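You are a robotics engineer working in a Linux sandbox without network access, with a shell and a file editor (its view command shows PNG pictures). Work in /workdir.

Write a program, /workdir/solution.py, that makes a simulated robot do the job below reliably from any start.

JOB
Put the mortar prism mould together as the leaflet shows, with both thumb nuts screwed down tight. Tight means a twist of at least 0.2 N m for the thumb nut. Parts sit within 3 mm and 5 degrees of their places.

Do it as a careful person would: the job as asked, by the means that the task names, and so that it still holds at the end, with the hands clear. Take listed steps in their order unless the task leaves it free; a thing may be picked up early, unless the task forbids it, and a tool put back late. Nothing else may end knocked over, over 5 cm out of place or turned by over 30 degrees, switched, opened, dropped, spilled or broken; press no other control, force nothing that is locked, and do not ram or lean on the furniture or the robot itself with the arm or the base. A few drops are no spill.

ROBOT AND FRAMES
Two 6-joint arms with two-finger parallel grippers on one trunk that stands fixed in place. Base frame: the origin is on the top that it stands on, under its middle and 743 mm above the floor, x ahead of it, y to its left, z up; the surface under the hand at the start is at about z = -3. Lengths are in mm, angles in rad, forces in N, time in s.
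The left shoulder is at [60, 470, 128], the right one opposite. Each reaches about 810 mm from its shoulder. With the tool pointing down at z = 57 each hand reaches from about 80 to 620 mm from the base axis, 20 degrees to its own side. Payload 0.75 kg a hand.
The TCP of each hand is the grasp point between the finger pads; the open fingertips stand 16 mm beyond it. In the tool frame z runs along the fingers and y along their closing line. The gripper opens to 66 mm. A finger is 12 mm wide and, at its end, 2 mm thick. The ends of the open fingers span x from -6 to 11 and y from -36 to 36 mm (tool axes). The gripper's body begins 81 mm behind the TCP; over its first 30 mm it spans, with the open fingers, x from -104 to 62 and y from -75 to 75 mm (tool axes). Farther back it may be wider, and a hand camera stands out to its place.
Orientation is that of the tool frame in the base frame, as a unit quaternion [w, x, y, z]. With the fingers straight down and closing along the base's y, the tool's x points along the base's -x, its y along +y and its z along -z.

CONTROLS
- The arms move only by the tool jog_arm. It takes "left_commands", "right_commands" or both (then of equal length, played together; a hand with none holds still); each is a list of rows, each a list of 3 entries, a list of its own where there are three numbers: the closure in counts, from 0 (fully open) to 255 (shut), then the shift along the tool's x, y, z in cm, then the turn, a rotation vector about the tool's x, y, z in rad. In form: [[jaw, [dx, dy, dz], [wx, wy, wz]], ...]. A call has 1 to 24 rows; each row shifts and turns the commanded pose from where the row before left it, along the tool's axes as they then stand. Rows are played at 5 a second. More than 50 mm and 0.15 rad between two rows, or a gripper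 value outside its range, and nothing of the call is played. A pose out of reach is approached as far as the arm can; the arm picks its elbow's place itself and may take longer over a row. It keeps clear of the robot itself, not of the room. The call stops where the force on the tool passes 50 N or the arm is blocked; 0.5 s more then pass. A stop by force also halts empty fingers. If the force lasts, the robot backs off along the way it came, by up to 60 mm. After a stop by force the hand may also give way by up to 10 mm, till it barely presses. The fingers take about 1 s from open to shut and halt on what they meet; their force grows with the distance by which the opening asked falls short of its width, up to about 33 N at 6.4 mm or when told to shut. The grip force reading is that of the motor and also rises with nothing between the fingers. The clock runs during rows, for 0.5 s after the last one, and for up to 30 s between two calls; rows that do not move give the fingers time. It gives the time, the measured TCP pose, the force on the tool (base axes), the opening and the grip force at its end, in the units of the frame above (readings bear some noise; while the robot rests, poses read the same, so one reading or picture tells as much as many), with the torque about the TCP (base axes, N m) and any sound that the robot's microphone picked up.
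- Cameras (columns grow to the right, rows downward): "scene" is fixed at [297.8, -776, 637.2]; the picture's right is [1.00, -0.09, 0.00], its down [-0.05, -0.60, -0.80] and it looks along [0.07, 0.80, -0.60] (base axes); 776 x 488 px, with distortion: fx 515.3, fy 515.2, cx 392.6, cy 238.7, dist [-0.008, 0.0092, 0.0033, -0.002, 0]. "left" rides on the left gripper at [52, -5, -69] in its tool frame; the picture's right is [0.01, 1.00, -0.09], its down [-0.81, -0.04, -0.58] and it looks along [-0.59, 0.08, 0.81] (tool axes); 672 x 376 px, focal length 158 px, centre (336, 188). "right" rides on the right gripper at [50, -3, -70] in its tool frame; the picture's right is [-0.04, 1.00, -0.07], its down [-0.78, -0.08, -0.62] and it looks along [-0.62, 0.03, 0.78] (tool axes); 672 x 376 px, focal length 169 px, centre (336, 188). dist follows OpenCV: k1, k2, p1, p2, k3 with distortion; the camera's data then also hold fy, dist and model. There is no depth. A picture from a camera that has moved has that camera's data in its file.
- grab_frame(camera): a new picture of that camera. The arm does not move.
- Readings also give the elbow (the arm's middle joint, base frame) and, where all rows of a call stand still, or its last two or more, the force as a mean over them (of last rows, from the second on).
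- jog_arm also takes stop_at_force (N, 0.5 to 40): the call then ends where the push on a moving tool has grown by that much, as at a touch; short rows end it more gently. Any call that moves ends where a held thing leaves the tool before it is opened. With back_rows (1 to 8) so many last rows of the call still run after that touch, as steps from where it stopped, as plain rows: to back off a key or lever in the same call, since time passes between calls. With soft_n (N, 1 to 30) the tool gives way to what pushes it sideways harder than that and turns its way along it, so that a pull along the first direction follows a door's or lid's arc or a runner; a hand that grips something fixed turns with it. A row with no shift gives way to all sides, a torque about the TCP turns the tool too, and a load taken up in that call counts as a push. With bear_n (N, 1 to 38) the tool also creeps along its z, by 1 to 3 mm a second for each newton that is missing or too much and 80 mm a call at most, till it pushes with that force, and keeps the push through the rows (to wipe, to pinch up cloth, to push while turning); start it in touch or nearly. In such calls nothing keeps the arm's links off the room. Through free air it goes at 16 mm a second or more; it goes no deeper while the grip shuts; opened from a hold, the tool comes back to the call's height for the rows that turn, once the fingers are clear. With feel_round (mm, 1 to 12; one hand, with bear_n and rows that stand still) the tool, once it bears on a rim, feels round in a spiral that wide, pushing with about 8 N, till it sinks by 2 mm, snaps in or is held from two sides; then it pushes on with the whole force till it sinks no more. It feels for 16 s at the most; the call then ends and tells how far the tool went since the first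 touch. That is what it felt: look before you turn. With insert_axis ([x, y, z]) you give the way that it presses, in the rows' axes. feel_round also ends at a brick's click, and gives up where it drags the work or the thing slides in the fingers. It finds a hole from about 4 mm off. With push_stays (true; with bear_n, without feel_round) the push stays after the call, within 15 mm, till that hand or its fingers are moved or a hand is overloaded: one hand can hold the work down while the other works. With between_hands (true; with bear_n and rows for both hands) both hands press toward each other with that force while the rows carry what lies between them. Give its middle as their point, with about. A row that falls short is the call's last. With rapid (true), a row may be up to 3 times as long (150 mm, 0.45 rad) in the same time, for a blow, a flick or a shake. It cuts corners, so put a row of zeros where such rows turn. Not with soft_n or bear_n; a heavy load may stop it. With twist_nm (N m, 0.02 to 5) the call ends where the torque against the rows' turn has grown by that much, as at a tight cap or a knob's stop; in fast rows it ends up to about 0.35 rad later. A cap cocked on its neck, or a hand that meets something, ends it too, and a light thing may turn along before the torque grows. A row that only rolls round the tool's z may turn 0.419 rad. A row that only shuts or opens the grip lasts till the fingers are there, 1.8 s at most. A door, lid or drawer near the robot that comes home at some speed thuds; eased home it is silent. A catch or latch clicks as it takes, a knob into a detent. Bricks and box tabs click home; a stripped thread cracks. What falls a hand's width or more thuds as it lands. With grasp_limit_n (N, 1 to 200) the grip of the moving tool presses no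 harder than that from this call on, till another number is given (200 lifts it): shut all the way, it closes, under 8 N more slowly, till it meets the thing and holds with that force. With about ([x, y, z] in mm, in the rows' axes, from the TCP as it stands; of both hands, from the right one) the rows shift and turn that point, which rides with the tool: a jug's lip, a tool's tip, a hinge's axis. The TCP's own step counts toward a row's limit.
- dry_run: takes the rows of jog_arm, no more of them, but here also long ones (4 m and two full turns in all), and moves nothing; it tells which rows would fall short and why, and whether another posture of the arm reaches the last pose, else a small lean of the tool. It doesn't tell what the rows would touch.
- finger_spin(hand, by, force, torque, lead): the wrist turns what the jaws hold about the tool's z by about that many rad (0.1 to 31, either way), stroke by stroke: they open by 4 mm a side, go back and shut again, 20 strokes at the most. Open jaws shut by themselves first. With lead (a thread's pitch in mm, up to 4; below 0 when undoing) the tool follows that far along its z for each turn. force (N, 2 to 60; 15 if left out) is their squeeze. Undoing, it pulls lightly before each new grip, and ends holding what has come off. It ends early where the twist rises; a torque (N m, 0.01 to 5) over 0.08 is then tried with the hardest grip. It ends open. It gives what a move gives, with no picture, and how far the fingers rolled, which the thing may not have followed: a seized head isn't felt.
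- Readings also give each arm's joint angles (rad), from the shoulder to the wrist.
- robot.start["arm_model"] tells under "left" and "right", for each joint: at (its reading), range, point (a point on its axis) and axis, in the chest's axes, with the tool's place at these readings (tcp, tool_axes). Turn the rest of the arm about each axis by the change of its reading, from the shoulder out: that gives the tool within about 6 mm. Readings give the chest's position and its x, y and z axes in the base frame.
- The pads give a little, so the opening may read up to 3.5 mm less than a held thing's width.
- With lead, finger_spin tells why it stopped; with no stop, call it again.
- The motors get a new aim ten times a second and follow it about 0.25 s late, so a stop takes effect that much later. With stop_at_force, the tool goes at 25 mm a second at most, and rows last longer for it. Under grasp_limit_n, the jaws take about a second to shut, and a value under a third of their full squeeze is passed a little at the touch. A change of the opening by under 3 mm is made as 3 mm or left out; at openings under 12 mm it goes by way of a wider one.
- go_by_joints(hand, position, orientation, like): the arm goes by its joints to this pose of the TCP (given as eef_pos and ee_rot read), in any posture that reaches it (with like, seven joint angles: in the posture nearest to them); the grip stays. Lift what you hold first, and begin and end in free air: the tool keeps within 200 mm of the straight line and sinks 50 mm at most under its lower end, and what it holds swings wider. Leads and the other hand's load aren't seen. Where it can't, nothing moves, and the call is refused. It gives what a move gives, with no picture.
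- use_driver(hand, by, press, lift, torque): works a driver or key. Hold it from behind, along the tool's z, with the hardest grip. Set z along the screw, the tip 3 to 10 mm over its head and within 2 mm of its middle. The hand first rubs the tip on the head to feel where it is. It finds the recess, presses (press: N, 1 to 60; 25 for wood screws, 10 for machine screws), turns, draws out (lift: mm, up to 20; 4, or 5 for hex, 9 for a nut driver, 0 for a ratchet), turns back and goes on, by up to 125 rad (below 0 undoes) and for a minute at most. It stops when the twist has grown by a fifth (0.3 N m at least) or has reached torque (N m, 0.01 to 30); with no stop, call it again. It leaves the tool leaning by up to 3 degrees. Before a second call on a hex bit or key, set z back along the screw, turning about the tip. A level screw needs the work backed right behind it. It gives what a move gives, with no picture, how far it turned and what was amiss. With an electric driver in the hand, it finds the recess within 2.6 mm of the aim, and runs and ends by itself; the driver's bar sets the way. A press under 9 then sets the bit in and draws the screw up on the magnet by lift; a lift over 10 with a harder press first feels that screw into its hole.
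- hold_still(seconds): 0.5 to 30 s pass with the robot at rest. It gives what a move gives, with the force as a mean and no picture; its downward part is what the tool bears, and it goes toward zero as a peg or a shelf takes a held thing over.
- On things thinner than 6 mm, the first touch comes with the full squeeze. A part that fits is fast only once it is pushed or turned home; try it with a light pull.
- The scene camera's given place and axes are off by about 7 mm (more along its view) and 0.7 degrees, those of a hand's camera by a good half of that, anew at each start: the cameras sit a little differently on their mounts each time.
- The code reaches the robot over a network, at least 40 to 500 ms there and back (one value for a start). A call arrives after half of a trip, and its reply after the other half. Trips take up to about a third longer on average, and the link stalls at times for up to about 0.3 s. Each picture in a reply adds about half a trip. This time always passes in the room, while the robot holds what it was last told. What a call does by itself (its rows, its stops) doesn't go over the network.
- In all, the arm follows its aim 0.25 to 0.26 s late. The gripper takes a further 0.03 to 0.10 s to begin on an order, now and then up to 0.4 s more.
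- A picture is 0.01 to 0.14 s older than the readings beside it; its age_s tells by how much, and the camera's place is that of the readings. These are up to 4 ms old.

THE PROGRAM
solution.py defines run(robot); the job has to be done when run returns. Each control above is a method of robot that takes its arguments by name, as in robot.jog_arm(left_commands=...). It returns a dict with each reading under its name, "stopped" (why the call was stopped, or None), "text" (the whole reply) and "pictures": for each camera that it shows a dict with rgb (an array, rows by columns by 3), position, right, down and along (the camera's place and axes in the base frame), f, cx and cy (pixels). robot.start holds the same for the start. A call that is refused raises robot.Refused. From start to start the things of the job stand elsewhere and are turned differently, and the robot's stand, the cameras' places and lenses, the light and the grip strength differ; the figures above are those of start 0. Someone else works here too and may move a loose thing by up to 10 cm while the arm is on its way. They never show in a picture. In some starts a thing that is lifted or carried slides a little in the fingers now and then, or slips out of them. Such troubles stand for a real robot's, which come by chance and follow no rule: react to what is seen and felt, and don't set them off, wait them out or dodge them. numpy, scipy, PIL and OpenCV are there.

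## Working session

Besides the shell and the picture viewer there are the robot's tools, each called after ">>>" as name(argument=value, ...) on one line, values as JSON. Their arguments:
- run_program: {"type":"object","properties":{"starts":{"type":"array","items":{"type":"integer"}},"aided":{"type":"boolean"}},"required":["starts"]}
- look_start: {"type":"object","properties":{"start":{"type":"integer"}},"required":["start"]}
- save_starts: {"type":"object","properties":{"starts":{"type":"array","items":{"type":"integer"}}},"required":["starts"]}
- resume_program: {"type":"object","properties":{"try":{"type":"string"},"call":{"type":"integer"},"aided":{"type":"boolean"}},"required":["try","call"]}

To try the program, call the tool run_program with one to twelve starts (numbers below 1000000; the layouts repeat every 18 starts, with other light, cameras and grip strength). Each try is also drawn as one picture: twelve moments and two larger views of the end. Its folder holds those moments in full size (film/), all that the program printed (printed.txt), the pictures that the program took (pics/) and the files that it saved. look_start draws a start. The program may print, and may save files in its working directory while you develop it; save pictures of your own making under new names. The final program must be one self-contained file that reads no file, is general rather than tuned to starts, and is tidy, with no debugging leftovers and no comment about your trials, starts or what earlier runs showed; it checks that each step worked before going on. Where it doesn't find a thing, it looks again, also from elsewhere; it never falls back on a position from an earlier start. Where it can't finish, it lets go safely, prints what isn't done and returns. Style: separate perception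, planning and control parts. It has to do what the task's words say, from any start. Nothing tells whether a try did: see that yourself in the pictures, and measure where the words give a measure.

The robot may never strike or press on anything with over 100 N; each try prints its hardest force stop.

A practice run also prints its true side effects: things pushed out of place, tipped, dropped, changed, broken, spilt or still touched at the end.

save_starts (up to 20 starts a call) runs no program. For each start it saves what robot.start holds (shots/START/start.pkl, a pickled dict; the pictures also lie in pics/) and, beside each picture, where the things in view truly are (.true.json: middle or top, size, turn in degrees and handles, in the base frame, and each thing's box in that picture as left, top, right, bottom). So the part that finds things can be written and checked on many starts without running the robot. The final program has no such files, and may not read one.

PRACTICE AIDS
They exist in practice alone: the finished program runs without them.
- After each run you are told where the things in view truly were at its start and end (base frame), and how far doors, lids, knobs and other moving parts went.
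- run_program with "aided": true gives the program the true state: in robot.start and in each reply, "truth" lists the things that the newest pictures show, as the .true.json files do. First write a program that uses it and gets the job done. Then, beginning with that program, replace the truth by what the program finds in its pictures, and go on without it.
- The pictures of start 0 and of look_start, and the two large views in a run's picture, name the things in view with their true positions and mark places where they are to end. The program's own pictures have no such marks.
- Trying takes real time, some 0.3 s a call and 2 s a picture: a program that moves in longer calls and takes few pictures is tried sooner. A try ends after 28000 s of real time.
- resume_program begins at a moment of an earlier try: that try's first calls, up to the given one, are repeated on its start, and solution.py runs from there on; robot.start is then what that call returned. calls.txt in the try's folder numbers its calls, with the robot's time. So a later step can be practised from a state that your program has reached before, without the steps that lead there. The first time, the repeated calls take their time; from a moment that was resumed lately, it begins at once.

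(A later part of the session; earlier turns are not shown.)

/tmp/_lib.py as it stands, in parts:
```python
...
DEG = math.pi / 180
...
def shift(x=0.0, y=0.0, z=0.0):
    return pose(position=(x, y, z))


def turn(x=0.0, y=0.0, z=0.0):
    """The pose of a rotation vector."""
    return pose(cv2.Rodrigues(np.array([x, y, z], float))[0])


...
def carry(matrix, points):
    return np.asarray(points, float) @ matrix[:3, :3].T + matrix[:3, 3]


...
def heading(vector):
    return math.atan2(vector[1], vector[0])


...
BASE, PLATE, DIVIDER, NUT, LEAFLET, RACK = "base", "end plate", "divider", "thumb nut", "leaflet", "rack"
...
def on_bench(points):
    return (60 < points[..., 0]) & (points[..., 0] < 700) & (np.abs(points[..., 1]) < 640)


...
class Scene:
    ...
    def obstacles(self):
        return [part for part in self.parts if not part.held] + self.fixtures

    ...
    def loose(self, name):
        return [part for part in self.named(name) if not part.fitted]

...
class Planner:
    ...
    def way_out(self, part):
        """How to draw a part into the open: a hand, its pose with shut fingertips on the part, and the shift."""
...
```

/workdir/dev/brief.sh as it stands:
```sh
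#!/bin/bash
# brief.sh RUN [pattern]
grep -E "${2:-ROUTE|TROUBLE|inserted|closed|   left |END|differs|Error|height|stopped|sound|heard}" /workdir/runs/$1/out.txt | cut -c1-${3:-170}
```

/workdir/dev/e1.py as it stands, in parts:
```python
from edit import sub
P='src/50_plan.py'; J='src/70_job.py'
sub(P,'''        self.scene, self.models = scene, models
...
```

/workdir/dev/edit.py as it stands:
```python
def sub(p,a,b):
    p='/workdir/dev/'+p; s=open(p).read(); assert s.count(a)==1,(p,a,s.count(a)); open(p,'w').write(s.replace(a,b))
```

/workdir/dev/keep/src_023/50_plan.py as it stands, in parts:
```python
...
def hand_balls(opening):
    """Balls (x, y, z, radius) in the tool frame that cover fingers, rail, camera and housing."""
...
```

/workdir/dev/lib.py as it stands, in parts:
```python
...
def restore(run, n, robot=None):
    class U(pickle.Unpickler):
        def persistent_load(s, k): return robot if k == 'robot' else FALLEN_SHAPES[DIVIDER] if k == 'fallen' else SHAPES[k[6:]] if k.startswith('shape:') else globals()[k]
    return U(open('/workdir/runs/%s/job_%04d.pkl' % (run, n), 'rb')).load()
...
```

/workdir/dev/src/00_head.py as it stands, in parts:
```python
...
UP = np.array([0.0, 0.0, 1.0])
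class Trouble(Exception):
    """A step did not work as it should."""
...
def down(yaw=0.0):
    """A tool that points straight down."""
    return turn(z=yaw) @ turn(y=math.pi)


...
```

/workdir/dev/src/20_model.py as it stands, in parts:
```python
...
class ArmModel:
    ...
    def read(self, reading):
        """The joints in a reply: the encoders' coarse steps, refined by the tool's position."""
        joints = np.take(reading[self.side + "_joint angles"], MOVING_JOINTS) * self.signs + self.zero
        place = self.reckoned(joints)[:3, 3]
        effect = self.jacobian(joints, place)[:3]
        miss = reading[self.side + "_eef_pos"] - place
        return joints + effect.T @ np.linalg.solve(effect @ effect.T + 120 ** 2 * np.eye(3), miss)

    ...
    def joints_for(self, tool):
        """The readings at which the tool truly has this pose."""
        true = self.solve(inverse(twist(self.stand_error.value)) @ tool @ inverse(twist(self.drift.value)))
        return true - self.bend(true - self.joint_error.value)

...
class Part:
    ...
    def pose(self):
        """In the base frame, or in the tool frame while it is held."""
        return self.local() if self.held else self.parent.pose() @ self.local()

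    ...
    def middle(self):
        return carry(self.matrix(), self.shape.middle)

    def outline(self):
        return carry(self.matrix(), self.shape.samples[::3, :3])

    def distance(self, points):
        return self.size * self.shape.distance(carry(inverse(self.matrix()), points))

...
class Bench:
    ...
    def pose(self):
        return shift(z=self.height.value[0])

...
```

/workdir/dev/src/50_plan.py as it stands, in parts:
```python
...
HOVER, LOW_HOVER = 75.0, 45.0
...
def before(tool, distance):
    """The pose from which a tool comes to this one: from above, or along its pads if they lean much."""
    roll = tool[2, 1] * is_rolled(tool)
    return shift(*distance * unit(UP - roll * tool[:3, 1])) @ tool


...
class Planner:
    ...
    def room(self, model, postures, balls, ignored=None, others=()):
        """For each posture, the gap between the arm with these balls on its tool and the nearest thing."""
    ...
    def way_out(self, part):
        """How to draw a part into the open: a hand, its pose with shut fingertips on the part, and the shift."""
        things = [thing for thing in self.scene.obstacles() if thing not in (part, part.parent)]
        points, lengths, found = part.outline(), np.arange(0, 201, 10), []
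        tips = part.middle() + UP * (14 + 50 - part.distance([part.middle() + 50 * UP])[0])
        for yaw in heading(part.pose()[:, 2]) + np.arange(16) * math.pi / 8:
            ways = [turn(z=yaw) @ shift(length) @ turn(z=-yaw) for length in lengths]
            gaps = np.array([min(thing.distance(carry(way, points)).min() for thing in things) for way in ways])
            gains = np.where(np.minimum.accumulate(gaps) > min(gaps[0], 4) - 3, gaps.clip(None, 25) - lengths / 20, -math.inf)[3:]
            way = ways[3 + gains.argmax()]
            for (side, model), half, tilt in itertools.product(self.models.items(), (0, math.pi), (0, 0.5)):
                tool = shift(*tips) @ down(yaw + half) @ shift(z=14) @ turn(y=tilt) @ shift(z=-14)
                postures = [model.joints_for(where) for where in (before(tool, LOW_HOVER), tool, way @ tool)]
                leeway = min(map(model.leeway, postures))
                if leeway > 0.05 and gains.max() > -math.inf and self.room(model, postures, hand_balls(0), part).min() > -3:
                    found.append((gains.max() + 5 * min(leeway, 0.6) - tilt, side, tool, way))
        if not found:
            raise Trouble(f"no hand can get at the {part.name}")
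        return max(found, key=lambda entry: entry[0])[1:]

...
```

>>> resume_program(try="026_start41", call=653, aided=true)

```text
start 41: the program ran to its end; ended at 1564 s after 453 calls; force stops 0; side effects: none; picture: runs/028_start41/film.png
truly, at the start (base frame, mm): mould base middle [243.0, -6.0, 11.0], turned 85.0 degrees; end plate middle [392.0, -238.0, 15.0], turned -17.0 degrees; end plate middle [150.0, -265.0, 15.0], turned -21.0 degrees; mould divider middle [327.0, 367.0, 25.0], turned -5.0 degrees; mould divider middle [323.0, 319.0, 25.0], turned -5.0 degrees; mould divider middle [319.0, 271.0, 25.0], turned -5.0 degrees; mould divider middle [315.0, 223.0, 25.0], turned -5.0 degrees; thumb nut middle [423.0, 28.0, 8.0], turned 95.0 degrees; thumb nut middle [546.0, 419.0, 7.0], turned -149.0 degrees; leaflet middle [592.0, -122.0, 123.0], turned -98.0 degrees
truly, at the end (base frame, mm): mould base middle [243.0, -6.0, 11.0], turned 85.0 degrees; end plate middle [253.0, 102.0, 30.0], turned 85.0 degrees; end plate middle [233.0, -113.0, 30.0], turned -95.0 degrees; mould divider middle [321.0, -12.0, 30.0], turned 85.0 degrees; mould divider middle [164.0, 1.0, 30.0], turned -95.0 degrees; mould divider middle [269.0, -9.0, 30.0], turned -95.0 degrees; mould divider middle [217.0, -3.0, 30.0], turned -95.0 degrees; thumb nut middle [414.0, 28.0, 7.0], turned 177.0 degrees; thumb nut middle [546.0, 419.0, 7.0], turned -149.0 degrees
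Trouble: the fingers don't get down to the divider.
Trouble: the fingers don't get down to the divider.
Trouble: the fingers don't get down to the divider.
Trouble: the fingers don't get down to the divider.
Trouble: the fingers don't get down to the divider.
Trouble: the fingers don't get down to the divider.
Trouble: the fingers don't get down to the divider.
Trouble: the fingers don't get down to the divider.
Trouble: the fingers don't get down to the divider.
END True []
```

```bash
cd /workdir/dev; ./brief.sh 028_start41 "ROUTE|TROUBLE|DRAW|MEET|inserted|   left |END|differs" 200
```

```text
ROUTE divider 653 [307.4  172.09  -5.73] [('left', 'edgewise', array([308., 193.,  -6.]))]
DRAW OUT divider 653 left [307.4  172.09  12.82] [-49.98   1.53   0.  ]
ROUTE divider 675 [267.72 170.33  -5.96] [('left', 'edgewise', array([268., 191.,  -6.]))]
TROUBLE 685 the fingers don't get down to the divider
ROUTE divider 700 [267.59 170.36  -5.74] [('left', 'edgewise', array([268., 191.,  -6.]))]
TROUBLE 710 the fingers don't get down to the divider
ROUTE divider 725 [267.73 170.3   -5.79] [('left', 'edgewise', array([268., 191.,  -6.]))]
TROUBLE 735 the fingers don't get down to the divider
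ROUTE divider 750 [268.04 170.16  -5.7 ] [('left', 'edgewise', array([267., 149.,  -6.]))]
DRAW OUT divider 750 left [268.04 170.16  12.85] [39.99 -1.07  0.  ]
ROUTE divider 772 [303.25 165.    -5.62] [('left', 'edgewise', array([304., 186.,  -6.]))]
TROUBLE 780 the fingers don't get down to the divider
ROUTE divider 794 [303.29 165.17  -5.61] [('left', 'edgewise', array([304., 186.,  -6.]))]
TROUBLE 803 the fingers don't get down to the divider
ROUTE divider 817 [303.25 165.03  -5.63] [('left', 'edgewise', array([304., 186.,  -6.]))]
TROUBLE 825 the fingers don't get down to the divider
ROUTE divider 840 [303.36 165.02  -5.6 ] [('left', 'edgewise', array([304., 186.,  -6.]))]
DRAW OUT divider 840 left [303.36 165.02  12.96] [29.98 -1.2   0.  ]
ROUTE divider 862 [332.05 158.82  -5.73] [('left', 'edgewise', array([333., 180.,  -6.]))]
TROUBLE 871 the fingers don't get down to the divider
ROUTE divider 886 [331.92 158.87  -5.77] [('left', 'edgewise', array([333., 180.,  -6.]))]
TROUBLE 895 the fingers don't get down to the divider
ROUTE divider 910 [331.87 159.    -5.88] [('left', 'edgewise', array([333., 180.,  -6.]))]
TROUBLE 919 the fingers don't get down to the divider
ROUTE divider 934 [332.01 158.91  -5.83] [('left', 'edgewise', array([333., 180.,  -6.]))]
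DRAW OUT divider 934 left [332.01 158.91  12.72] [129.73  -8.45   0.  ]
ROUTE divider 958 [458.52 141.21  -6.42] [('left', 'edgewise', array([461., 162.,  -7.]))]
MEET 978 [-0.91  0.51  1.2  -0.83  0.9  -0.18] [308.5 -35.6 224.2 | 31.35 158.11 -78.47] (0, 20) [28.82  0.   31.4 ]
   inserted 5.4
   left 0.89 [0.7 0.4 0.1 | 0.03 0.01 0.45] ([166.0, -254.0, 15.0], 39.0, 0)
ROUTE divider 1017 [ 163.52 -256.86   10.9 ] [('right', (0, 20), array([269.,  -8.,   4.]))]
   not inserted 35.5
   inserted -0.2
   left 0.88 [0.7 -0.1 0.0 | 0.07 -0.00 -0.01] ([269.0, -9.0, 30.0], -95.0, 0)
END True [] 1106 1564.1 real 1370
```

```bash
cd /workdir/dev; cat t14.py | head -40; cat src/40_scene.py
```

```text
exec(open('lib.py').read())
note=lambda *a:0; say=note
run='026_start47'
st,log=load(run); job=restore(run,661); views=views_in(job,log,686,697); sc=job.scene
about=np.array((191,205,18.))
sc.parts=[p for p in sc.parts if p.name==BASE or p.fitted or norm((p.middle()-about)[:2])>30]
job.search(views,about,220)
print('bench',sc.bench.height.value)
for z in (8,12,16):
    p=sc.new_part(DIVIDER,shift(190,179,z-5)@turn(z=94*DEG)@sc.lying(DIVIDER),LOOSE); sc.fitted_to(views,p)
    print(p.middle(),lean(p.pose())/DEG,agreement(views,p,sc.parts,1.1,25),sc.is_plausible(views,p.shape,p.pose()[None]))
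FLAT = pose_spread(4, 0.1, 0.05 * DEG, 3 * DEG)        # how well a part on a flat top is known
LOOSE = pose_spread(4, 3, 6 * DEG, 6 * DEG)            # a part that may lean on something
PROPPED = pose_spread(4, 1, 1.5 * DEG, 3 * DEG)        # ... once it has been seen from several sides
UPRIGHT = pose_spread(4, 0.5, 0.2 * DEG, 3 * DEG)
PLAY = {PLATE: pose_spread(0.3, 0.1, 0.1 * DEG, 0.5 * DEG), NUT: pose_spread(0.3, 3, 1 * DEG, 1 * DEG),
        DIVIDER: np.array([1.5, 0.4, 0.1, 1 * DEG, 0.05 * DEG, 0.3 * DEG]), BASE: FLAT * (0.4, 0.4, 1, 1, 1, 0.3)}
IN_HAND = np.array([3, 0.4, 3, 1 * DEG, 5 * DEG, 1 * DEG])
SIDEWAYS = IN_HAND * (0.003, 1, 0.003, 0.2, 0.002, 1)  # all that the long edges of a held divider tell
SEEN = 0.45                                            # the agreement at which a part counts as seen
SURE = 0.55                                            # ... and as found


def on_bench(points):
    return (60 < points[..., 0]) & (points[..., 0] < 700) & (np.abs(points[..., 1]) < 640)


def near_on_bench(about, radius, points):
    return on_bench(points) & (np.linalg.norm(points[..., :2] - about[:2], axis=-1) < radius)


def mid_bench(points):
    return on_bench(points) & (np.abs(points[..., 1]) < 360)


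class Scene:
    """What is known of the bench and the things on it."""

    def __init__(self):
        self.bench, self.scale = Bench(), Unknown(0.06, 1.0)
        self.base, self.parts, self.grey = None, [], {}
        self.fixtures = [Part("robot", Unknown(1, 1), self.bench, local, FLAT, shape) for local, shape in ROBOT_BODIES]

    @property
    def size(self):
        return self.scale.value[0]

    def obstacles(self):
        return [part for part in self.parts if not part.held] + self.fixtures

    def named(self, name):
        return [part for part in self.parts if part.name == name]

    def loose(self, name):
        return [part for part in self.named(name) if not part.fitted]

    def missing(self):
        return [name for name, count in KIT.items() for _ in range(count - len(self.named(name)))]

    def lying(self, name):
        """A part on its side over the origin, with its top toward x."""
        height, slope, spin = LYING[name]
        return shift(z=height * self.size) @ turn(y=slope * DEG) @ turn(z=spin * DEG) @ shift(*-self.size * SHAPES[name].middle)

    def ground(self, part):
        """What is under a part's middle: the base or the bench."""
        under = np.r_[part.middle()[:2], self.base.middle()[2] - 5]
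        return self.base if self.base.distance(under[None])[0] < 0 else self.bench

    def laid_flat(self, part):
        """The pose on its ground in which a part would lie if nothing propped it up."""
        back = inverse(self.ground(part).pose())
        return shift(*carry(back, part.middle())[:2]) @ turn(z=heading((back @ part.pose())[:, 2])) @ self.lying(part.name)

    def new_part(self, name, where, spread, scale=None):
        return Part(name, scale or self.scale, self.bench, inverse(self.bench.pose()) @ where, spread)

    def hand(self, tool, opening):
        """A hand as a thing to keep clear of."""
        return Part("hand", Unknown(1, 1), self.bench, inverse(self.bench.pose()) @ tool, FLAT, hand_shape(opening))

    def free_seats(self, name):
        taken = [part.seat for part in self.named(name)]
        return [seat for index, seat in enumerate(seats(self.base, name)) if index not in taken]

    def register(self, part):
        """Note a part's seat if it has one, and what that or the top under it says about its pose."""
        where, middle, places = part.pose(), shift(*part.size * part.shape.middle), seats(self.base, part.name)
        if part.name == DIVIDER and where[2, 2] < 0:
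            where = where @ middle @ turn(x=math.pi) @ inverse(middle)
        part.seat = next((index for index, seat in enumerate(places) if is_in(part, seat)), None)
        parent = self.ground(part)
        local, spread = inverse(parent.pose()) @ where, UPRIGHT
        x, y, z = (local @ middle)[:3, 3]
        if part.fitted:
            local, spread = local if part.name == NUT else places[part.seat].local, PLAY[part.name]
        elif lean(local) < 9 * DEG:
            height = z - middle[2, 3]
            local = shift(x, y, z - height * (height < 4)) @ turn(z=heading(local[:, 0])) @ inverse(middle)
        elif part.name == NUT and abs(local[2, 2]) < 0.5 and self.stands_alone(part, parent):
            local = self.laid_flat(part)
        else:
            spread = PROPPED
        part.place(parent, local, spread)

    def stands_alone(self, part, parent):
        """Whether a part has nothing to lean on. The rack, whose extent isn't known well, lies round its dividers."""
        return all(thing.distance(part.outline()).min() > (25 if thing.name == RACK else 6)
                   for thing in self.obstacles() if thing not in (part, parent))

    def is_plausible(self, views, shape, poses):
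        """For many poses at once, whether the shape has room there, rests on something and has the right colour."""
        inner, outer = (self.size * (shape.skin[:, :3] - depth * shape.skin[:, 3:]) @ poses[:, :3, :3].transpose(0, 2, 1)
                        + poses[:, None, :3, 3] for depth in (3.0, 0.0))
        height = inner[..., 2].min(1) - self.bench.height.value[0]
        plausible = height > (-9 if shape.brass else -2)
        if not shape.brass:
            upward = poses[:, 2, :3] @ shape.skin[:, 3:].T > 0.65
            plausible &= sum((view.lookup(view.steel, view.pixels(outer)) * upward).sum(1) for view in views) > 0
        points = inner[plausible].reshape(-1, 3)
        gaps = ([part.distance(points) for part in self.parts if not part.held]
                + [fixture.distance(points).clip(0) for fixture in self.fixtures if fixture.name == RACK])
        gap = np.min(gaps, 0).reshape(-1, len(shape.skin)).min(1)
        plausible[plausible] = (gap > -1) & (np.minimum(height[plausible], gap - 12 * (not shape.brass)) < 16)
        return plausible

    def spot_base(self, view):
        """The base as one picture shows it, before the arm's errors are known; or None."""
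        shape, top = SHAPES[BASE], self.bench.height.value[0] + BASE_THICKNESS
        lines = [line for z in (-20, 0, 20) for line in straight_lines([view], [(top + z, top + z)], (90, 330), mid_bench)]
        poses = poses_on_lines(shape, self.size, lines, [0])
        face = np.array(list(itertools.product(range(-120, 121, 30), range(-75, 76, 30), [0], [1])))
        pixels = view.pixels((face @ poses.transpose(0, 2, 1))[..., :3])
        grey = view.warmth < np.percentile(view.warmth[view.clear], (5, 70)).mean()
        plain = view.lookup(view.clear & grey & (np.linalg.norm(view.edge_field, axis=2) < 0.2), pixels).mean(1)
        found = []
        for index in np.argsort(-plain * rough_marks([view], shape, self.size, poses))[:6]:
            base = self.new_part(BASE, poses[index], pose_spread(20, 20, 4 * DEG, 5 * DEG))
            fit([(view, base)], [base.error], (), (12, 9, 6, 4, 3, 2))
            if plain[index] > 0.5 and in_sight(view, base) > 130 and agreement([view], base) > 0.65:
                found.append(base)
        return max(found, key=lambda base: agreement([view], base) * in_sight(view, base), default=None)

    def find_base(self, views):
        """Place the base and bring the views that show it well into line with it; gives each hand's nearest."""
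        spotted = {view: base for view in views if (base := self.spot_base(view))}
        if len(spotted) < 2:
            raise Trouble("the base isn't to be seen")
        middle = np.median([base.middle() for base in spotted.values()], 0)
        yaw = heading(min(spotted.values(), key=lambda base: norm(base.middle() - middle)).pose()[:, 0])
        local = shift(*middle[:2], BASE_THICKNESS * self.size) @ turn(z=yaw)
        self.base = Part(BASE, self.scale, self.bench, local, FLAT * (10, 10, 1, 1, 1, 3))
        self.parts, aligned = [self.base] + [part for part in self.parts if part.held], []
        for (view, base), half in itertools.product(spotted.items(), (0, math.pi)):
            miss = self.base.pose() @ turn(z=half) @ inverse(base.pose())
            if norm(base.middle() - self.base.middle()) < 70 and norm(rotation_vector(miss)) < 14 * DEG:
                drift = twist(view.drift.value) @ inverse(view.tool()) @ miss @ view.tool()
                view.drift.value = np.r_[drift[:3, 3], rotation_vector(drift)]
                aligned.append(view)
        aligned.sort(key=lambda view: norm(view.tool()[:3, 3] - middle))
        return [view for model in {view.model for view in aligned} for view in [v for v in aligned if v.model is model][:4]]

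    def calibrate(self, views, finger_sightings):
        """Fit the arms' errors, the kit's scale and all parts to the views together."""
        models = dict.fromkeys(view.model for view in views)
        parts = [part for part in self.parts if not part.held]
        unknowns = ([self.scale, self.bench.height] + [part.error for part in parts] + [view.drift for view in views]
                    + [unknown for model in models for unknown in model.unknowns()])
        sightings = [(view, part) for part in parts for view in near(views, part, 12)]
        fit(finger_sightings + sightings, unknowns, self.parts, (3, 4, 3, 2, 2, 1.5))

    def recalibrate(self, views, finger_sightings):
        """Calibrate with each view back where its arm's errors put it, in case it has held on to wrong edges."""
        for view in views:
            view.drift.value[:] = 0
        self.calibrate(views, finger_sightings)

    def find_leaflet(self, views):
        """The leaflet stands in the hands' way."""
        level, found = self.bench.height.value[0] + 7, []
        lines = straight_lines(views, [(level, level)], (100, 520), lambda points: on_bench(points) & (points[..., 0] > 380))
        for size in (0.92, 1.0, 1.08):
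            poses = poses_on_lines(SHAPES[LEAFLET], size, lines[:40], [LEAFLET_SLOPE])
            for index in np.argsort(-rough_marks(views, SHAPES[LEAFLET], size, poses))[:3]:
                leaflet = self.new_part(LEAFLET, poses[index], pose_spread(20, 1, 0.05 * DEG, 3 * DEG), Unknown(0.06, size))
                fit([(view, leaflet) for view in views], [leaflet.error, leaflet.scale], (), (10, 7, 4, 3))
                found.append((agreement(views, leaflet, within=2.0), leaflet))
        mark, leaflet = max(found, key=lambda entry: entry[0], default=(0, None))
        say('   leaflet', np.array([m for m, _ in found]).round(2).tolist())  # DEV
        self.fixtures += [leaflet] * int(mark > SEEN)

    def add_rack(self):
        """The dividers stand on a low board that reaches out ahead of them."""
        dividers = [part for part in self.loose(DIVIDER) if part.parent is self.bench and part.local()[2, 3] > 4]
        if len(dividers) > 2 and all(fixture.name != RACK for fixture in self.fixtures):
            x, y, _ = np.median([part.middle() for part in dividers], 0)
            yaw = np.median([math.atan(math.tan(heading(part.pose()[:, 0]))) for part in dividers])
            self.fixtures.append(Part(RACK, self.scale, self.bench, shift(x, y) @ turn(z=yaw), FLAT))

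    def learn_colours(self, views):
        """Each camera has its own cast: find the warmth that parts steel from the bench."""
        grid = np.insert(np.mgrid[80:600:12, -500:500:12].reshape(2, -1).T, 2, 0, 1)
        on_base = self.base.distance(grid) < 0
        for model in {view.model for view in views}:
            warmth = np.array([view.lookup(np.where(view.clear, view.warmth, np.nan), view.pixels(grid))
                               for view in views if view.model is model])
            self.grey[model] = 0.3 * np.nanmedian(warmth[:, on_base]) + 0.7 * np.nanmedian(warmth[:, ~on_base])

    def sort_pixels(self, view):
        """Mark a view's pixels as steel (1) or not (-1) where they show the bench, and where an edge would be new."""
        height, width = view.clear.shape
        points = view.at_height(np.mgrid[2:width:4, 2:height:4].T, self.bench.height.value[0])
        free = on_bench(points) & view.shows(points, [fixture for fixture in self.fixtures if fixture.name != RACK])
        free = cv2.resize(free.astype(np.int8), (width, height), interpolation=cv2.INTER_NEAREST)
        view.steel = np.where(view.warmth < self.grey[view.model], free, -free)
        view.strange = (free > 0) & ~view.explained(self.parts)

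    def guesses(self, name, views, region, tumbled):
        """Poses in which the pictures may show a part, best first."""
        level, shape = self.bench.height.value[0], (FALLEN_SHAPES if tumbled else SHAPES)[name]
        if name == NUT:
            spots = [spot for z in (14, 26, 44, 58) for spot in brass_spots(views, level + z, region, 5)]
            poses = np.reshape([nuts_about(views, self.size, spot) for spot in spots], (-1, 4, 4))
            return ranked(poses[self.is_plausible(views, shape, poses)], partial(nut_marks, views, self.size), shape.middle)
        if tumbled:
            heights = list(itertools.product(level + np.arange(0, 101, 4), repeat=2))
            lines = straight_lines(views, heights, (55, 230), region)
            poses = poses_on_lines(shape, self.size, lines[:40], np.arange(0, 360, 15) * DEG)
        else:
            heights = [(level + (WALL_HEIGHT + z) * self.size,) * 2 for z in (0, RACK_TOP, BASE_THICKNESS)]
            poses = poses_on_lines(shape, self.size, straight_lines(views, heights, (55, 200), region)[:250], [0])
            poses = poses[poses[:, 2, 3] < level + 20]
        marks_of = partial(rough_marks, views, shape, self.size)
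        poses = ranked(poses[self.is_plausible(views, shape, poses)], marks_of, shape.middle)[:200]
        lengthwise = [shift(*step * unit(np.subtract(*shape.ridges[0]))) for step in range(-30, 31, 2)]
        return ranked(best_variants(poses, lengthwise, marks_of), marks_of, shape.middle)

    def fitted_to(self, views, part):
        fit([(view, part) for view in near(views, part)], [part.error], self.parts, (6, 4, 3, 2, 1.5))
        return part

    def candidates(self, name, views, region, tumbled):
        """Parts fitted to the pictures from the free seats and the best guesses that differ, a few at each place."""
        tried = []
        for seat in self.free_seats(name):
            yield self.fitted_to(views, Part(name, self.scale, seat.parent, seat.local, PLAY[name]))
        for where in self.guesses(name, views, region, tumbled):
            part = self.new_part(name, where, LOOSE if tumbled else UPRIGHT)
            gaps = [other.distance(carry(part.matrix(), part.shape.skin[:, :3])) for other in tried]
            if sum(gap.min() < 8 for gap in gaps) < 4 + 6 * tumbled and all(gap.max() > 3 for gap in gaps):
                tried.append(self.new_part(name, where, LOOSE))
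                yield self.fitted_to(views, part)
                if name != NUT and abs(part.pose()[2, 2]) < 0.5:
                    yield self.fitted_to(views, self.new_part(name, self.ground(part).pose() @ self.laid_flat(part), UPRIGHT))
            if len(tried) > (50 if name == NUT else 24) + 3 * len(self.missing()):
                return

    def evidence(self, views, part):
        """How much the pictures speak for a new part; it is there if that is above zero."""
        close = near(views, part)
        if not self.is_plausible(close, part.shape, part.pose()[None])[0]:
            return 0.0
        propped = part.name != NUT and part.error.spread[3] > 2 * DEG
        return (agreement(close, part, self.parts, 1.1, 25) - SURE - 0.07 * propped) * part.shape.samples[:, 6].sum()

    def search(self, views, names, tumbled, region=on_bench):
        """Look for missing parts of these names: standing upright, or however they may lie."""
        names = [name for name in names if name in self.missing()]
        for view in views * bool(names):
            self.sort_pixels(view)
        found = [part for name in names for part in self.candidates(name, views, region, tumbled)]
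        say('   search', tumbled, names, len(found), [(p.name[0], round(float(self.evidence(views, p) / p.shape.samples[:, 6].sum() + SURE), 2), p.middle().round().tolist()) for p in sorted(found, key=lambda p: -(self.evidence(views, p) or -999))[:3]]) if found else 0  # DEV
        for part in sorted(found, key=lambda part: (part.parent is self.bench, -self.evidence(views, part))):
            if part.name in self.missing() and self.evidence(views, part) > 0 and novelty(near(views, part), part, self.parts) > 0.55:
                say('     new', part.name, part.middle(), 'lean %.0f' % (lean(part.pose()) / DEG), 'novelty %.2f' % novelty(near(views, part), part, self.parts), '%.2f' % agreement(near(views, part), part, self.parts))  # DEV
                self.parts.append(part)
                self.register(part)

    def review(self, views):
        """Fit the parts in sight to these views, and forget those that aren't there."""
        shown = [part for part in self.parts if not part.held
                 and sum(in_sight(view, part, self.parts) for view in near(views, part)) > (70 if part.name == NUT else 130)]
        if self.base in shown:
            self.base.place(self.bench, self.base.local(), FLAT)
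            self.refit(near(views, self.base)[::-1], self.base)
        for part in shown:
            part.place(part.parent, part.local(), part.error.spread)
        fit([(view, part) for part in shown for view in near(views, part)],
            [view.drift for view in views] + [part.error for part in shown], self.parts, (5, 4, 3, 2, 2, 1.5))
        for part in shown:
            mark = agreement(near(views, part), part, self.parts, 1.1)
            say('     review', part.name, part.seat, part.middle(), '%.2f' % mark, fmt(part.error.value))  # DEV
            if mark < (SEEN if part.fitted or part is self.base else SURE):
                self.parts.remove(part)
            elif part is not self.base:
                self.register(part)

    def establish(self, views, finger_sightings):
        """Find the arms' errors and all things anew, from views of the whole bench."""
        self.calibrate(self.find_base(views), finger_sightings)
        self.recalibrate(views, finger_sightings)
        self.learn_colours(views)
        self.find_leaflet(views)
        for _ in range(2):
            self.search(views, (PLATE, DIVIDER), False)
            self.recalibrate(views, finger_sightings)
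        self.add_rack()
        self.search(views, (NUT,), True)
        self.review(views)

    def least_seen(self, views, about, tried):
        """The untried place that most needs a look: one that these views show badly, not far from a point."""
        grid = np.insert(np.mgrid[110:600:15.0, -540:541:15.0].reshape(2, -1).T, 2, self.bench.height.value[0] + 26, 1)
        things = self.obstacles()
        grid = grid[np.min([thing.distance(grid) for thing in things], 0) > 10.5]
        seen = sum(view.shows(grid, things) * (260 / (np.linalg.norm(grid - view.tool()[:3, 3], axis=1) + 90)) ** 3 for view in views)
        seen += sum(9 * (np.linalg.norm(grid - place, axis=1) < 70) for place in tried)
        return grid[np.argmin(seen + (np.linalg.norm(grid - about, axis=1) / 260) ** 2)]

    @staticmethod
    def follow_end(view, part, pushed):
        """A held divider shows only one end. That sinks as the divider slides, or tips where it has been pushed.

        Gives how far the end has sunk.
        """
        drops, pads = np.arange(26, -16, -0.25), shift(*PAD_MIDDLE)
        poses = np.array([pads @ turn(y=drop / (0.9 * DIVIDER_X * part.size)) @ inverse(pads) @ part.pose() if pushed
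                          else part.pose() @ shift(z=-drop) for drop in drops])
        likely = 0.4 * (np.abs(drops) < 1.3) + 0.05 * drops.clip(None, 0) - 9 * (drops > 18)
        drop = drops[np.argmax(end_marks(view, part.size, poses) + likely)]
        drop *= abs(drop) > 1.3
        part.place(part.parent, poses[drops == drop][0], SIDEWAYS)
        note('end', view, namedtuple('S', 'parts')([part]), drop) if pushed or drop else 0  # DEV
        return drop

    def refit(self, views, part):
        """Fit a part anew, which may lie some way off in the last view; the base with all that is fitted on it.

        Gives the agreement.
        """
        view, group = views[-1], [part] + [other for other in self.parts if other.fitted and other.parent is part]
        unknowns = [member.error for member in group] + ([] if part.held else [view.drift] + [v.wobble for v in views])
        frame = view.frames()[int(part.held)]
        to_parent = inverse(frame if part.held else frame @ part.parent.pose())[:3, :3]
        depth = carry(frame, part.middle() if part.held else np.r_[view.tool()[:2, 3], part.middle()[2]])[2]
        step = to_parent @ np.r_[best_shift(view, group, self.parts, 16), 0] * depth / view.focal
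        guesses = [part.error.value.copy(), part.error.value + np.r_[step * (part.error.spread[:3] > 1), 0, 0, 0]]

        def judge():
            weights = np.array([in_sight(view, member, self.parts) for member in group]) + 1e-9
            return np.average([agreement([view], member, self.parts) for member in group], weights=weights)

        return best_of(unknowns, guesses, partial(fit, list(itertools.product(views, group)), unknowns, self.parts,
                                                  (7, 5, 4, 3, 2, 1.5)), judge)
```

View /workdir/runs/028_start41/film.png

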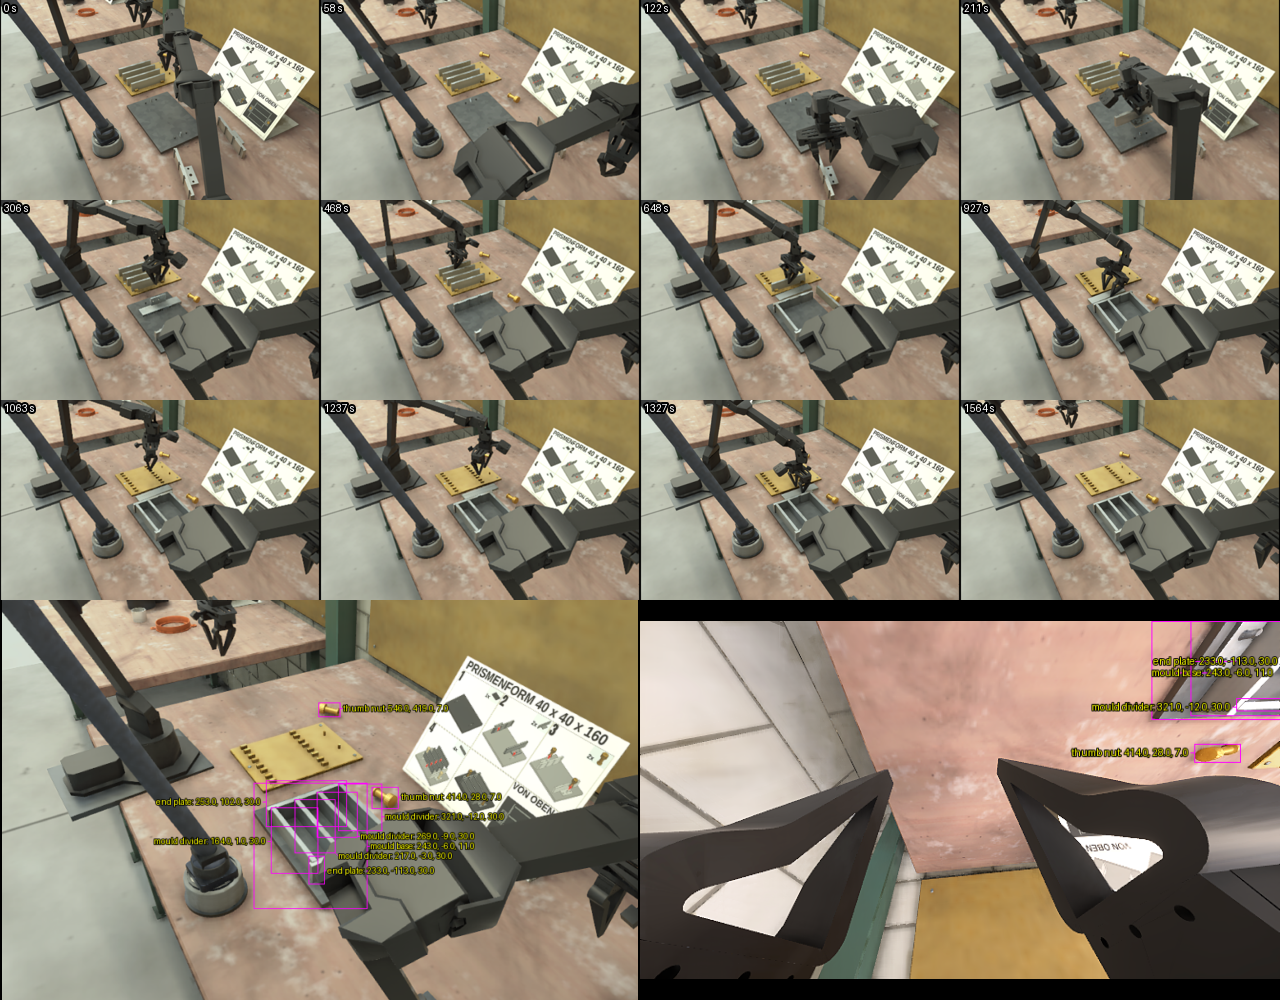

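```bash
cd /workdir/dev; cat lib.py; cat > t15.py <<'E'
exec(open('lib.py').read())
note=lambda *a:0; say=note
for n in (653,750,840):
    job=restore('028_start41',n); sc=job.scene; part=sc.loose(DIVIDER)[0]
    things=[t for t in sc.obstacles() if t is not part]
    print(n,part.middle(),heading(part.pose()[:,2])/DEG)
    for k in (4,12):
        yaw=heading(part.pose()[:,2])+k*math.pi/8
        ways=[turn(z=yaw)@shift(l)@turn(z=-yaw) for l in range(0,261,20)]
        print(' ',ways[5][:2,3],[ (lambda d:(things[int(np.argmin(d))].name[:2]+'%.0f'%min(d)))([t.distance(carry(w,part.outline())).min() for t in things]) for w in ways])
        print('    mid',[ '%.0f'%min(t.distance(carry(w,part.middle()[None])).min() for t in things) for w in ways])
    print('  ->',job.planner.way_out(part)[2][:2,3])
E
python3 t15.py
```

```text
import glob, pickle, sys, os
_src = ''.join(open(f).read() for f in sorted(glob.glob('/workdir/dev/src/*.py')))
exec(compile(_src, '/tmp/_lib.py', 'exec')); open('/tmp/_lib.py', 'w').write(_src)
np.set_printoptions(suppress=True, linewidth=220, precision=1)
_h = open('/workdir/dev/devhooks.py').read().replace("open('out.txt', 'w')", "sys.stdout"); exec(_h)
ArmModel.strength = 11.3; ArmModel.half_view = 1.15; Part.tries = 0
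def load(run): return pickle.load(open('/workdir/runs/' + run + '/log.pkl', 'rb'))
class Replay:
    Refused = KeyError
    def __init__(s, run): s.start, s.log = load(run); s.n = 0; s.last = s.start
    def __getattr__(s, name):
        def call(**k):
            if name == 'grab_frame':
                while s.log[s.n][0] != name: s.n += 1
            elif s.log[s.n][0] != name: return s.last
            s.last = s.log[s.n][2]; s.n += 1; return s.last
        return call
def restore(run, n, robot=None):
    class U(pickle.Unpickler):
        def persistent_load(s, k): return robot if k == 'robot' else FALLEN_SHAPES[DIVIDER] if k == 'fallen' else SHAPES[k[6:]] if k.startswith('shape:') else globals()[k]
    return U(open('/workdir/runs/%s/job_%04d.pkl' % (run, n), 'rb')).load()
def views_in(job, log, a, b):
    out = []
    for i in range(a, min(b, len(log))):
        n, k, r = log[i]
        if n == 'grab_frame' and k['camera'] != 'scene':
            side = k['camera']; m = job.arms[side].model; m.forget_drift(0.5)
            op = next(log[j][2][side + '_gripper_width'] for j in range(i, -1, -1) if side + '_gripper_width' in log[j][2])
            v = View(m, r['pictures'][side], op); v.n = i + 1; out.append(v)
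    return out
def sheet(views, parts, crop=None, z=2):
    ims = [draw(v, parts, z=z) for v in views]
    if crop: ims = [im[crop[1] * z:crop[3] * z, crop[0] * z:crop[2] * z] for im in ims]
    ims += [ims[0] * 0] * (len(ims) % 2 * (len(ims) > 1))
    im = np.vstack([np.hstack(ims[i:i + 2]) for i in range(0, len(ims), 2)])
    f = min(1, 1800 / im.shape[1]); cv2.imwrite('/tmp/a.png', cv2.resize(im, None, fx=f, fy=f, interpolation=cv2.INTER_AREA))
653 [307.4  172.09  -5.73] -91.75562353559293
  [99.95 -3.06] ['ra4', 'ra3', 'ra2', 'ra1', 'ra-0', 'ra-1', 'ra0', 'ra0', 'ra0', 'ra0', 'ra1', 'ra-0', 'ra-0', 'ra-1']
    mid ['29', '28', '27', '26', '25', '24', '23', '22', '21', '20', '22', '36', '54', '73']
  [-99.95   3.06] ['ra4', 'ra5', 'ra6', 'ba6', 'ba6', 'ba6', 'ba6', 'ba6', 'ba6', 'ba6', 'ba6', 'ba6', 'ba6', 'ba23']
    mid ['29', '30', '31', '32', '31', '30', '29', '27', '28', '39', '55', '73', '92', '111']
  -> [-49.98   1.53]
750 [268.04 170.16  -5.7 ] 88.46535459508702
  [-99.96   2.68] ['ba4', 'ba3', 'ba3', 'ba2', 'ba3', 'ba3', 'ba2', 'ba3', 'ba3', 'ba3', 'ba3', 'ba21', 'ba41', 'ba61']
    mid ['30', '29', '28', '26', '25', '24', '24', '36', '52', '71', '90', '109', '111', '109']
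  [99.96 -2.68] ['ba4', 'ba5', 'ra6', 'ra5', 'ra4', 'ra3', 'ra2', 'ra1', 'ra1', 'ra1', 'ra1', 'ra1', 'ra1', 'ra1']
    mid ['30', '31', '32', '31', '30', '29', '28', '26', '25', '24', '23', '22', '24', '38']
  -> [39.99 -1.07]
840 [303.36 165.02  -5.6 ] -92.2903663702097
  [99.92 -4.  ] ['ba3', 'ba4', 'ba5', 'ba6', 'ba7', 'ba8', 'ra8', 'ra8', 'ra8', 'ra8', 'ra7', 'ra8', 'ra8', 'ra8']
    mid ['28', '29', '30', '32', '33', '32', '31', '31', '30', '29', '29', '39', '55', '63']
  [-99.92   4.  ] ['ba3', 'ba2', 'ba1', 'ba0', 'ba0', 'ba0', 'ba0', 'ba0', 'ba1', 'ba0', 'ba0', 'ba0', 'ba5', 'ba25']
    mid ['28', '27', '26', '25', '24', '23', '22', '22', '24', '38', '56', '75', '94', '113']
  -> [29.98 -1.2 ]
```

```bash
cd /workdir/dev; cat > /tmp/e.py <<'E'
from edit import sub
s=open('src/50_plan.py').read()
a=s.index('        points, lengths, found = part.outline()'); b=s.index('        if not found:\n            raise Trouble(f"no hand can get at')
new='''        tips, found = part.middle() + UP * (14 + 50 - part.distance([part.middle() + 50 * UP])[0]), []

        def gap(points):
            return min(thing.distance(points).min() for thing in things)

        for yaw in heading(part.pose()[:, 2]) + np.arange(16) * math.pi / 8:
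            for length in range(30, 271, 30):
                way = turn(z=yaw) @ shift(length) @ turn(z=-yaw)
                if gap(carry(way, part.outline())) < min(gap(part.outline()), 4) - 6 or not on_bench(carry(way, part.outline())).all():
                    break
                gain = min(gap(carry(way, [part.middle()])), 70) - length / 20
                for (side, model), half, tilt in itertools.product(self.models.items(), (0, math.pi), (0, 0.5)):
                    tool = shift(*tips) @ down(yaw + half) @ shift(z=14) @ turn(y=tilt) @ shift(z=-14)
                    postures = [model.joints_for(where) for where in (before(tool, LOW_HOVER), tool, way @ tool)]
                    leeway = min(map(model.leeway, postures))
                    if leeway > 0.05 and self.room(model, postures, hand_balls(0), part).min() > -3:
                        found.append((gain + 5 * min(leeway, 0.6) - tilt, side, tool, way))
'''
open('src/50_plan.py','w').write(s[:a]+new+s[b:])
E
PYTHONPATH=. python3 /tmp/e.py; grep -n "def carry" -A4 src/00_head.py; time python3 t15.py | grep -e '->'
```

```text
58:def carry(matrix, points):
59-    return np.asarray(points, float) @ matrix[:3, :3].T + matrix[:3, 3]
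60-
61-
62-def rotation_vector(matrix):
  -> [269.87  -8.27]
  -> [269.9   -7.23]
  -> [-136.18   62.89]
real	0m2.059s
user	0m2.227s
sys	0m0.018s
```

```bash
cd /workdir/dev; cat > /tmp/e.py <<'E'
from edit import sub
sub('src/50_plan.py','''                way = turn(z=yaw) @ shift(length) @ turn(z=-yaw)
                if gap(carry(way, part.outline())) < min(gap(part.outline()), 4) - 6 or not on_bench(carry(way, part.outline())).all():
                    break
                gain = min(gap(carry(way, [part.middle()])), 70) - length / 20
''','''                way = turn(z=yaw) @ shift(length) @ turn(z=-yaw)
                if (gaps(way) < gaps(np.eye(4)).clip(None, (4, 26)) - 6).any() or not on_bench(carry(way, part.outline())).all():
                    break
                gain = min(gaps(way)[1], 55) - length / 20
''')
sub('src/50_plan.py','''        def gap(points):
            return min(thing.distance(points).min() for thing in things)
''','''        def gaps(way):
            """The room round the shifted part's outline and round its middle."""
            return np.min([[thing.distance(carry(way, points)).min() for points in (part.outline(), [part.middle()])]
                           for thing in things], 0)
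''')
E
PYTHONPATH=. python3 /tmp/e.py; python3 t15.py | grep -e '->'; ./build.sh devhooks.py devrun.py; cat > t16.py <<'E'
exec(open('lib.py').read())
note=lambda *a:0; say=note
import glob
fs=sorted(glob.glob('../runs/027_start33/job_*.pkl')); print([f[-8:-4] for f in fs])
E
python3 t16.py; ./brief.sh 027_start33 "ROUTE|TROUBLE|DELIVER" 200 | head
```

```text
  -> [-29.99   0.92]
  -> [269.9   -7.23]
  -> [239.81  -9.59]
['0000', '0045', '0064', '0090']
ROUTE end plate 45 [ 222.12 -342.82   11.05] [('right', (0, 10), array([ 210., -191.,    6.]))]
DELIVER end plate 64 [('right', (0, 10), array([ 210., -191.,    6.]))]
ROUTE end plate 90 [497.44 -40.06  11.05] [('left', (1, -30), array([181.,  21.,   6.]))]
TROUBLE 115 the left arm was stopped in row 1 (left hand): the force on the tool passed its limit at 50 N (the readings are from after the stop); the commanded pose is now the measured one
TROUBLE 123 the left arm was stopped in row 3 (left hand): the force on the tool passed its limit at 50 N (the readings are from after the stop); the commanded pose is now the measured one
TROUBLE 130 the left arm was stopped in row 11 (left hand): the force on the tool passed its limit at 50 N (the readings are from after the stop); the commanded pose is now the measured one
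TROUBLE 139 the left arm was stopped in row 1 (left hand): the force on the tool passed its limit at 50 N (the readings are from after the stop); the commanded pose is now the measured one
TROUBLE 148 the left arm was stopped in row 1 (left hand): the force on the tool passed its limit at 50 N (the readings are from after the stop); the commanded pose is now the measured one
TROUBLE 155 the left arm was stopped in row 8 (left hand): the force on the tool passed its limit at 50 N (the readings are from after the stop); the commanded pose is now the measured one
TROUBLE 163 the left arm was stopped in row 1 (left hand): the force on the tool passed its limit at 50 N (the readings are from after the stop); the commanded pose is now the measured one
```

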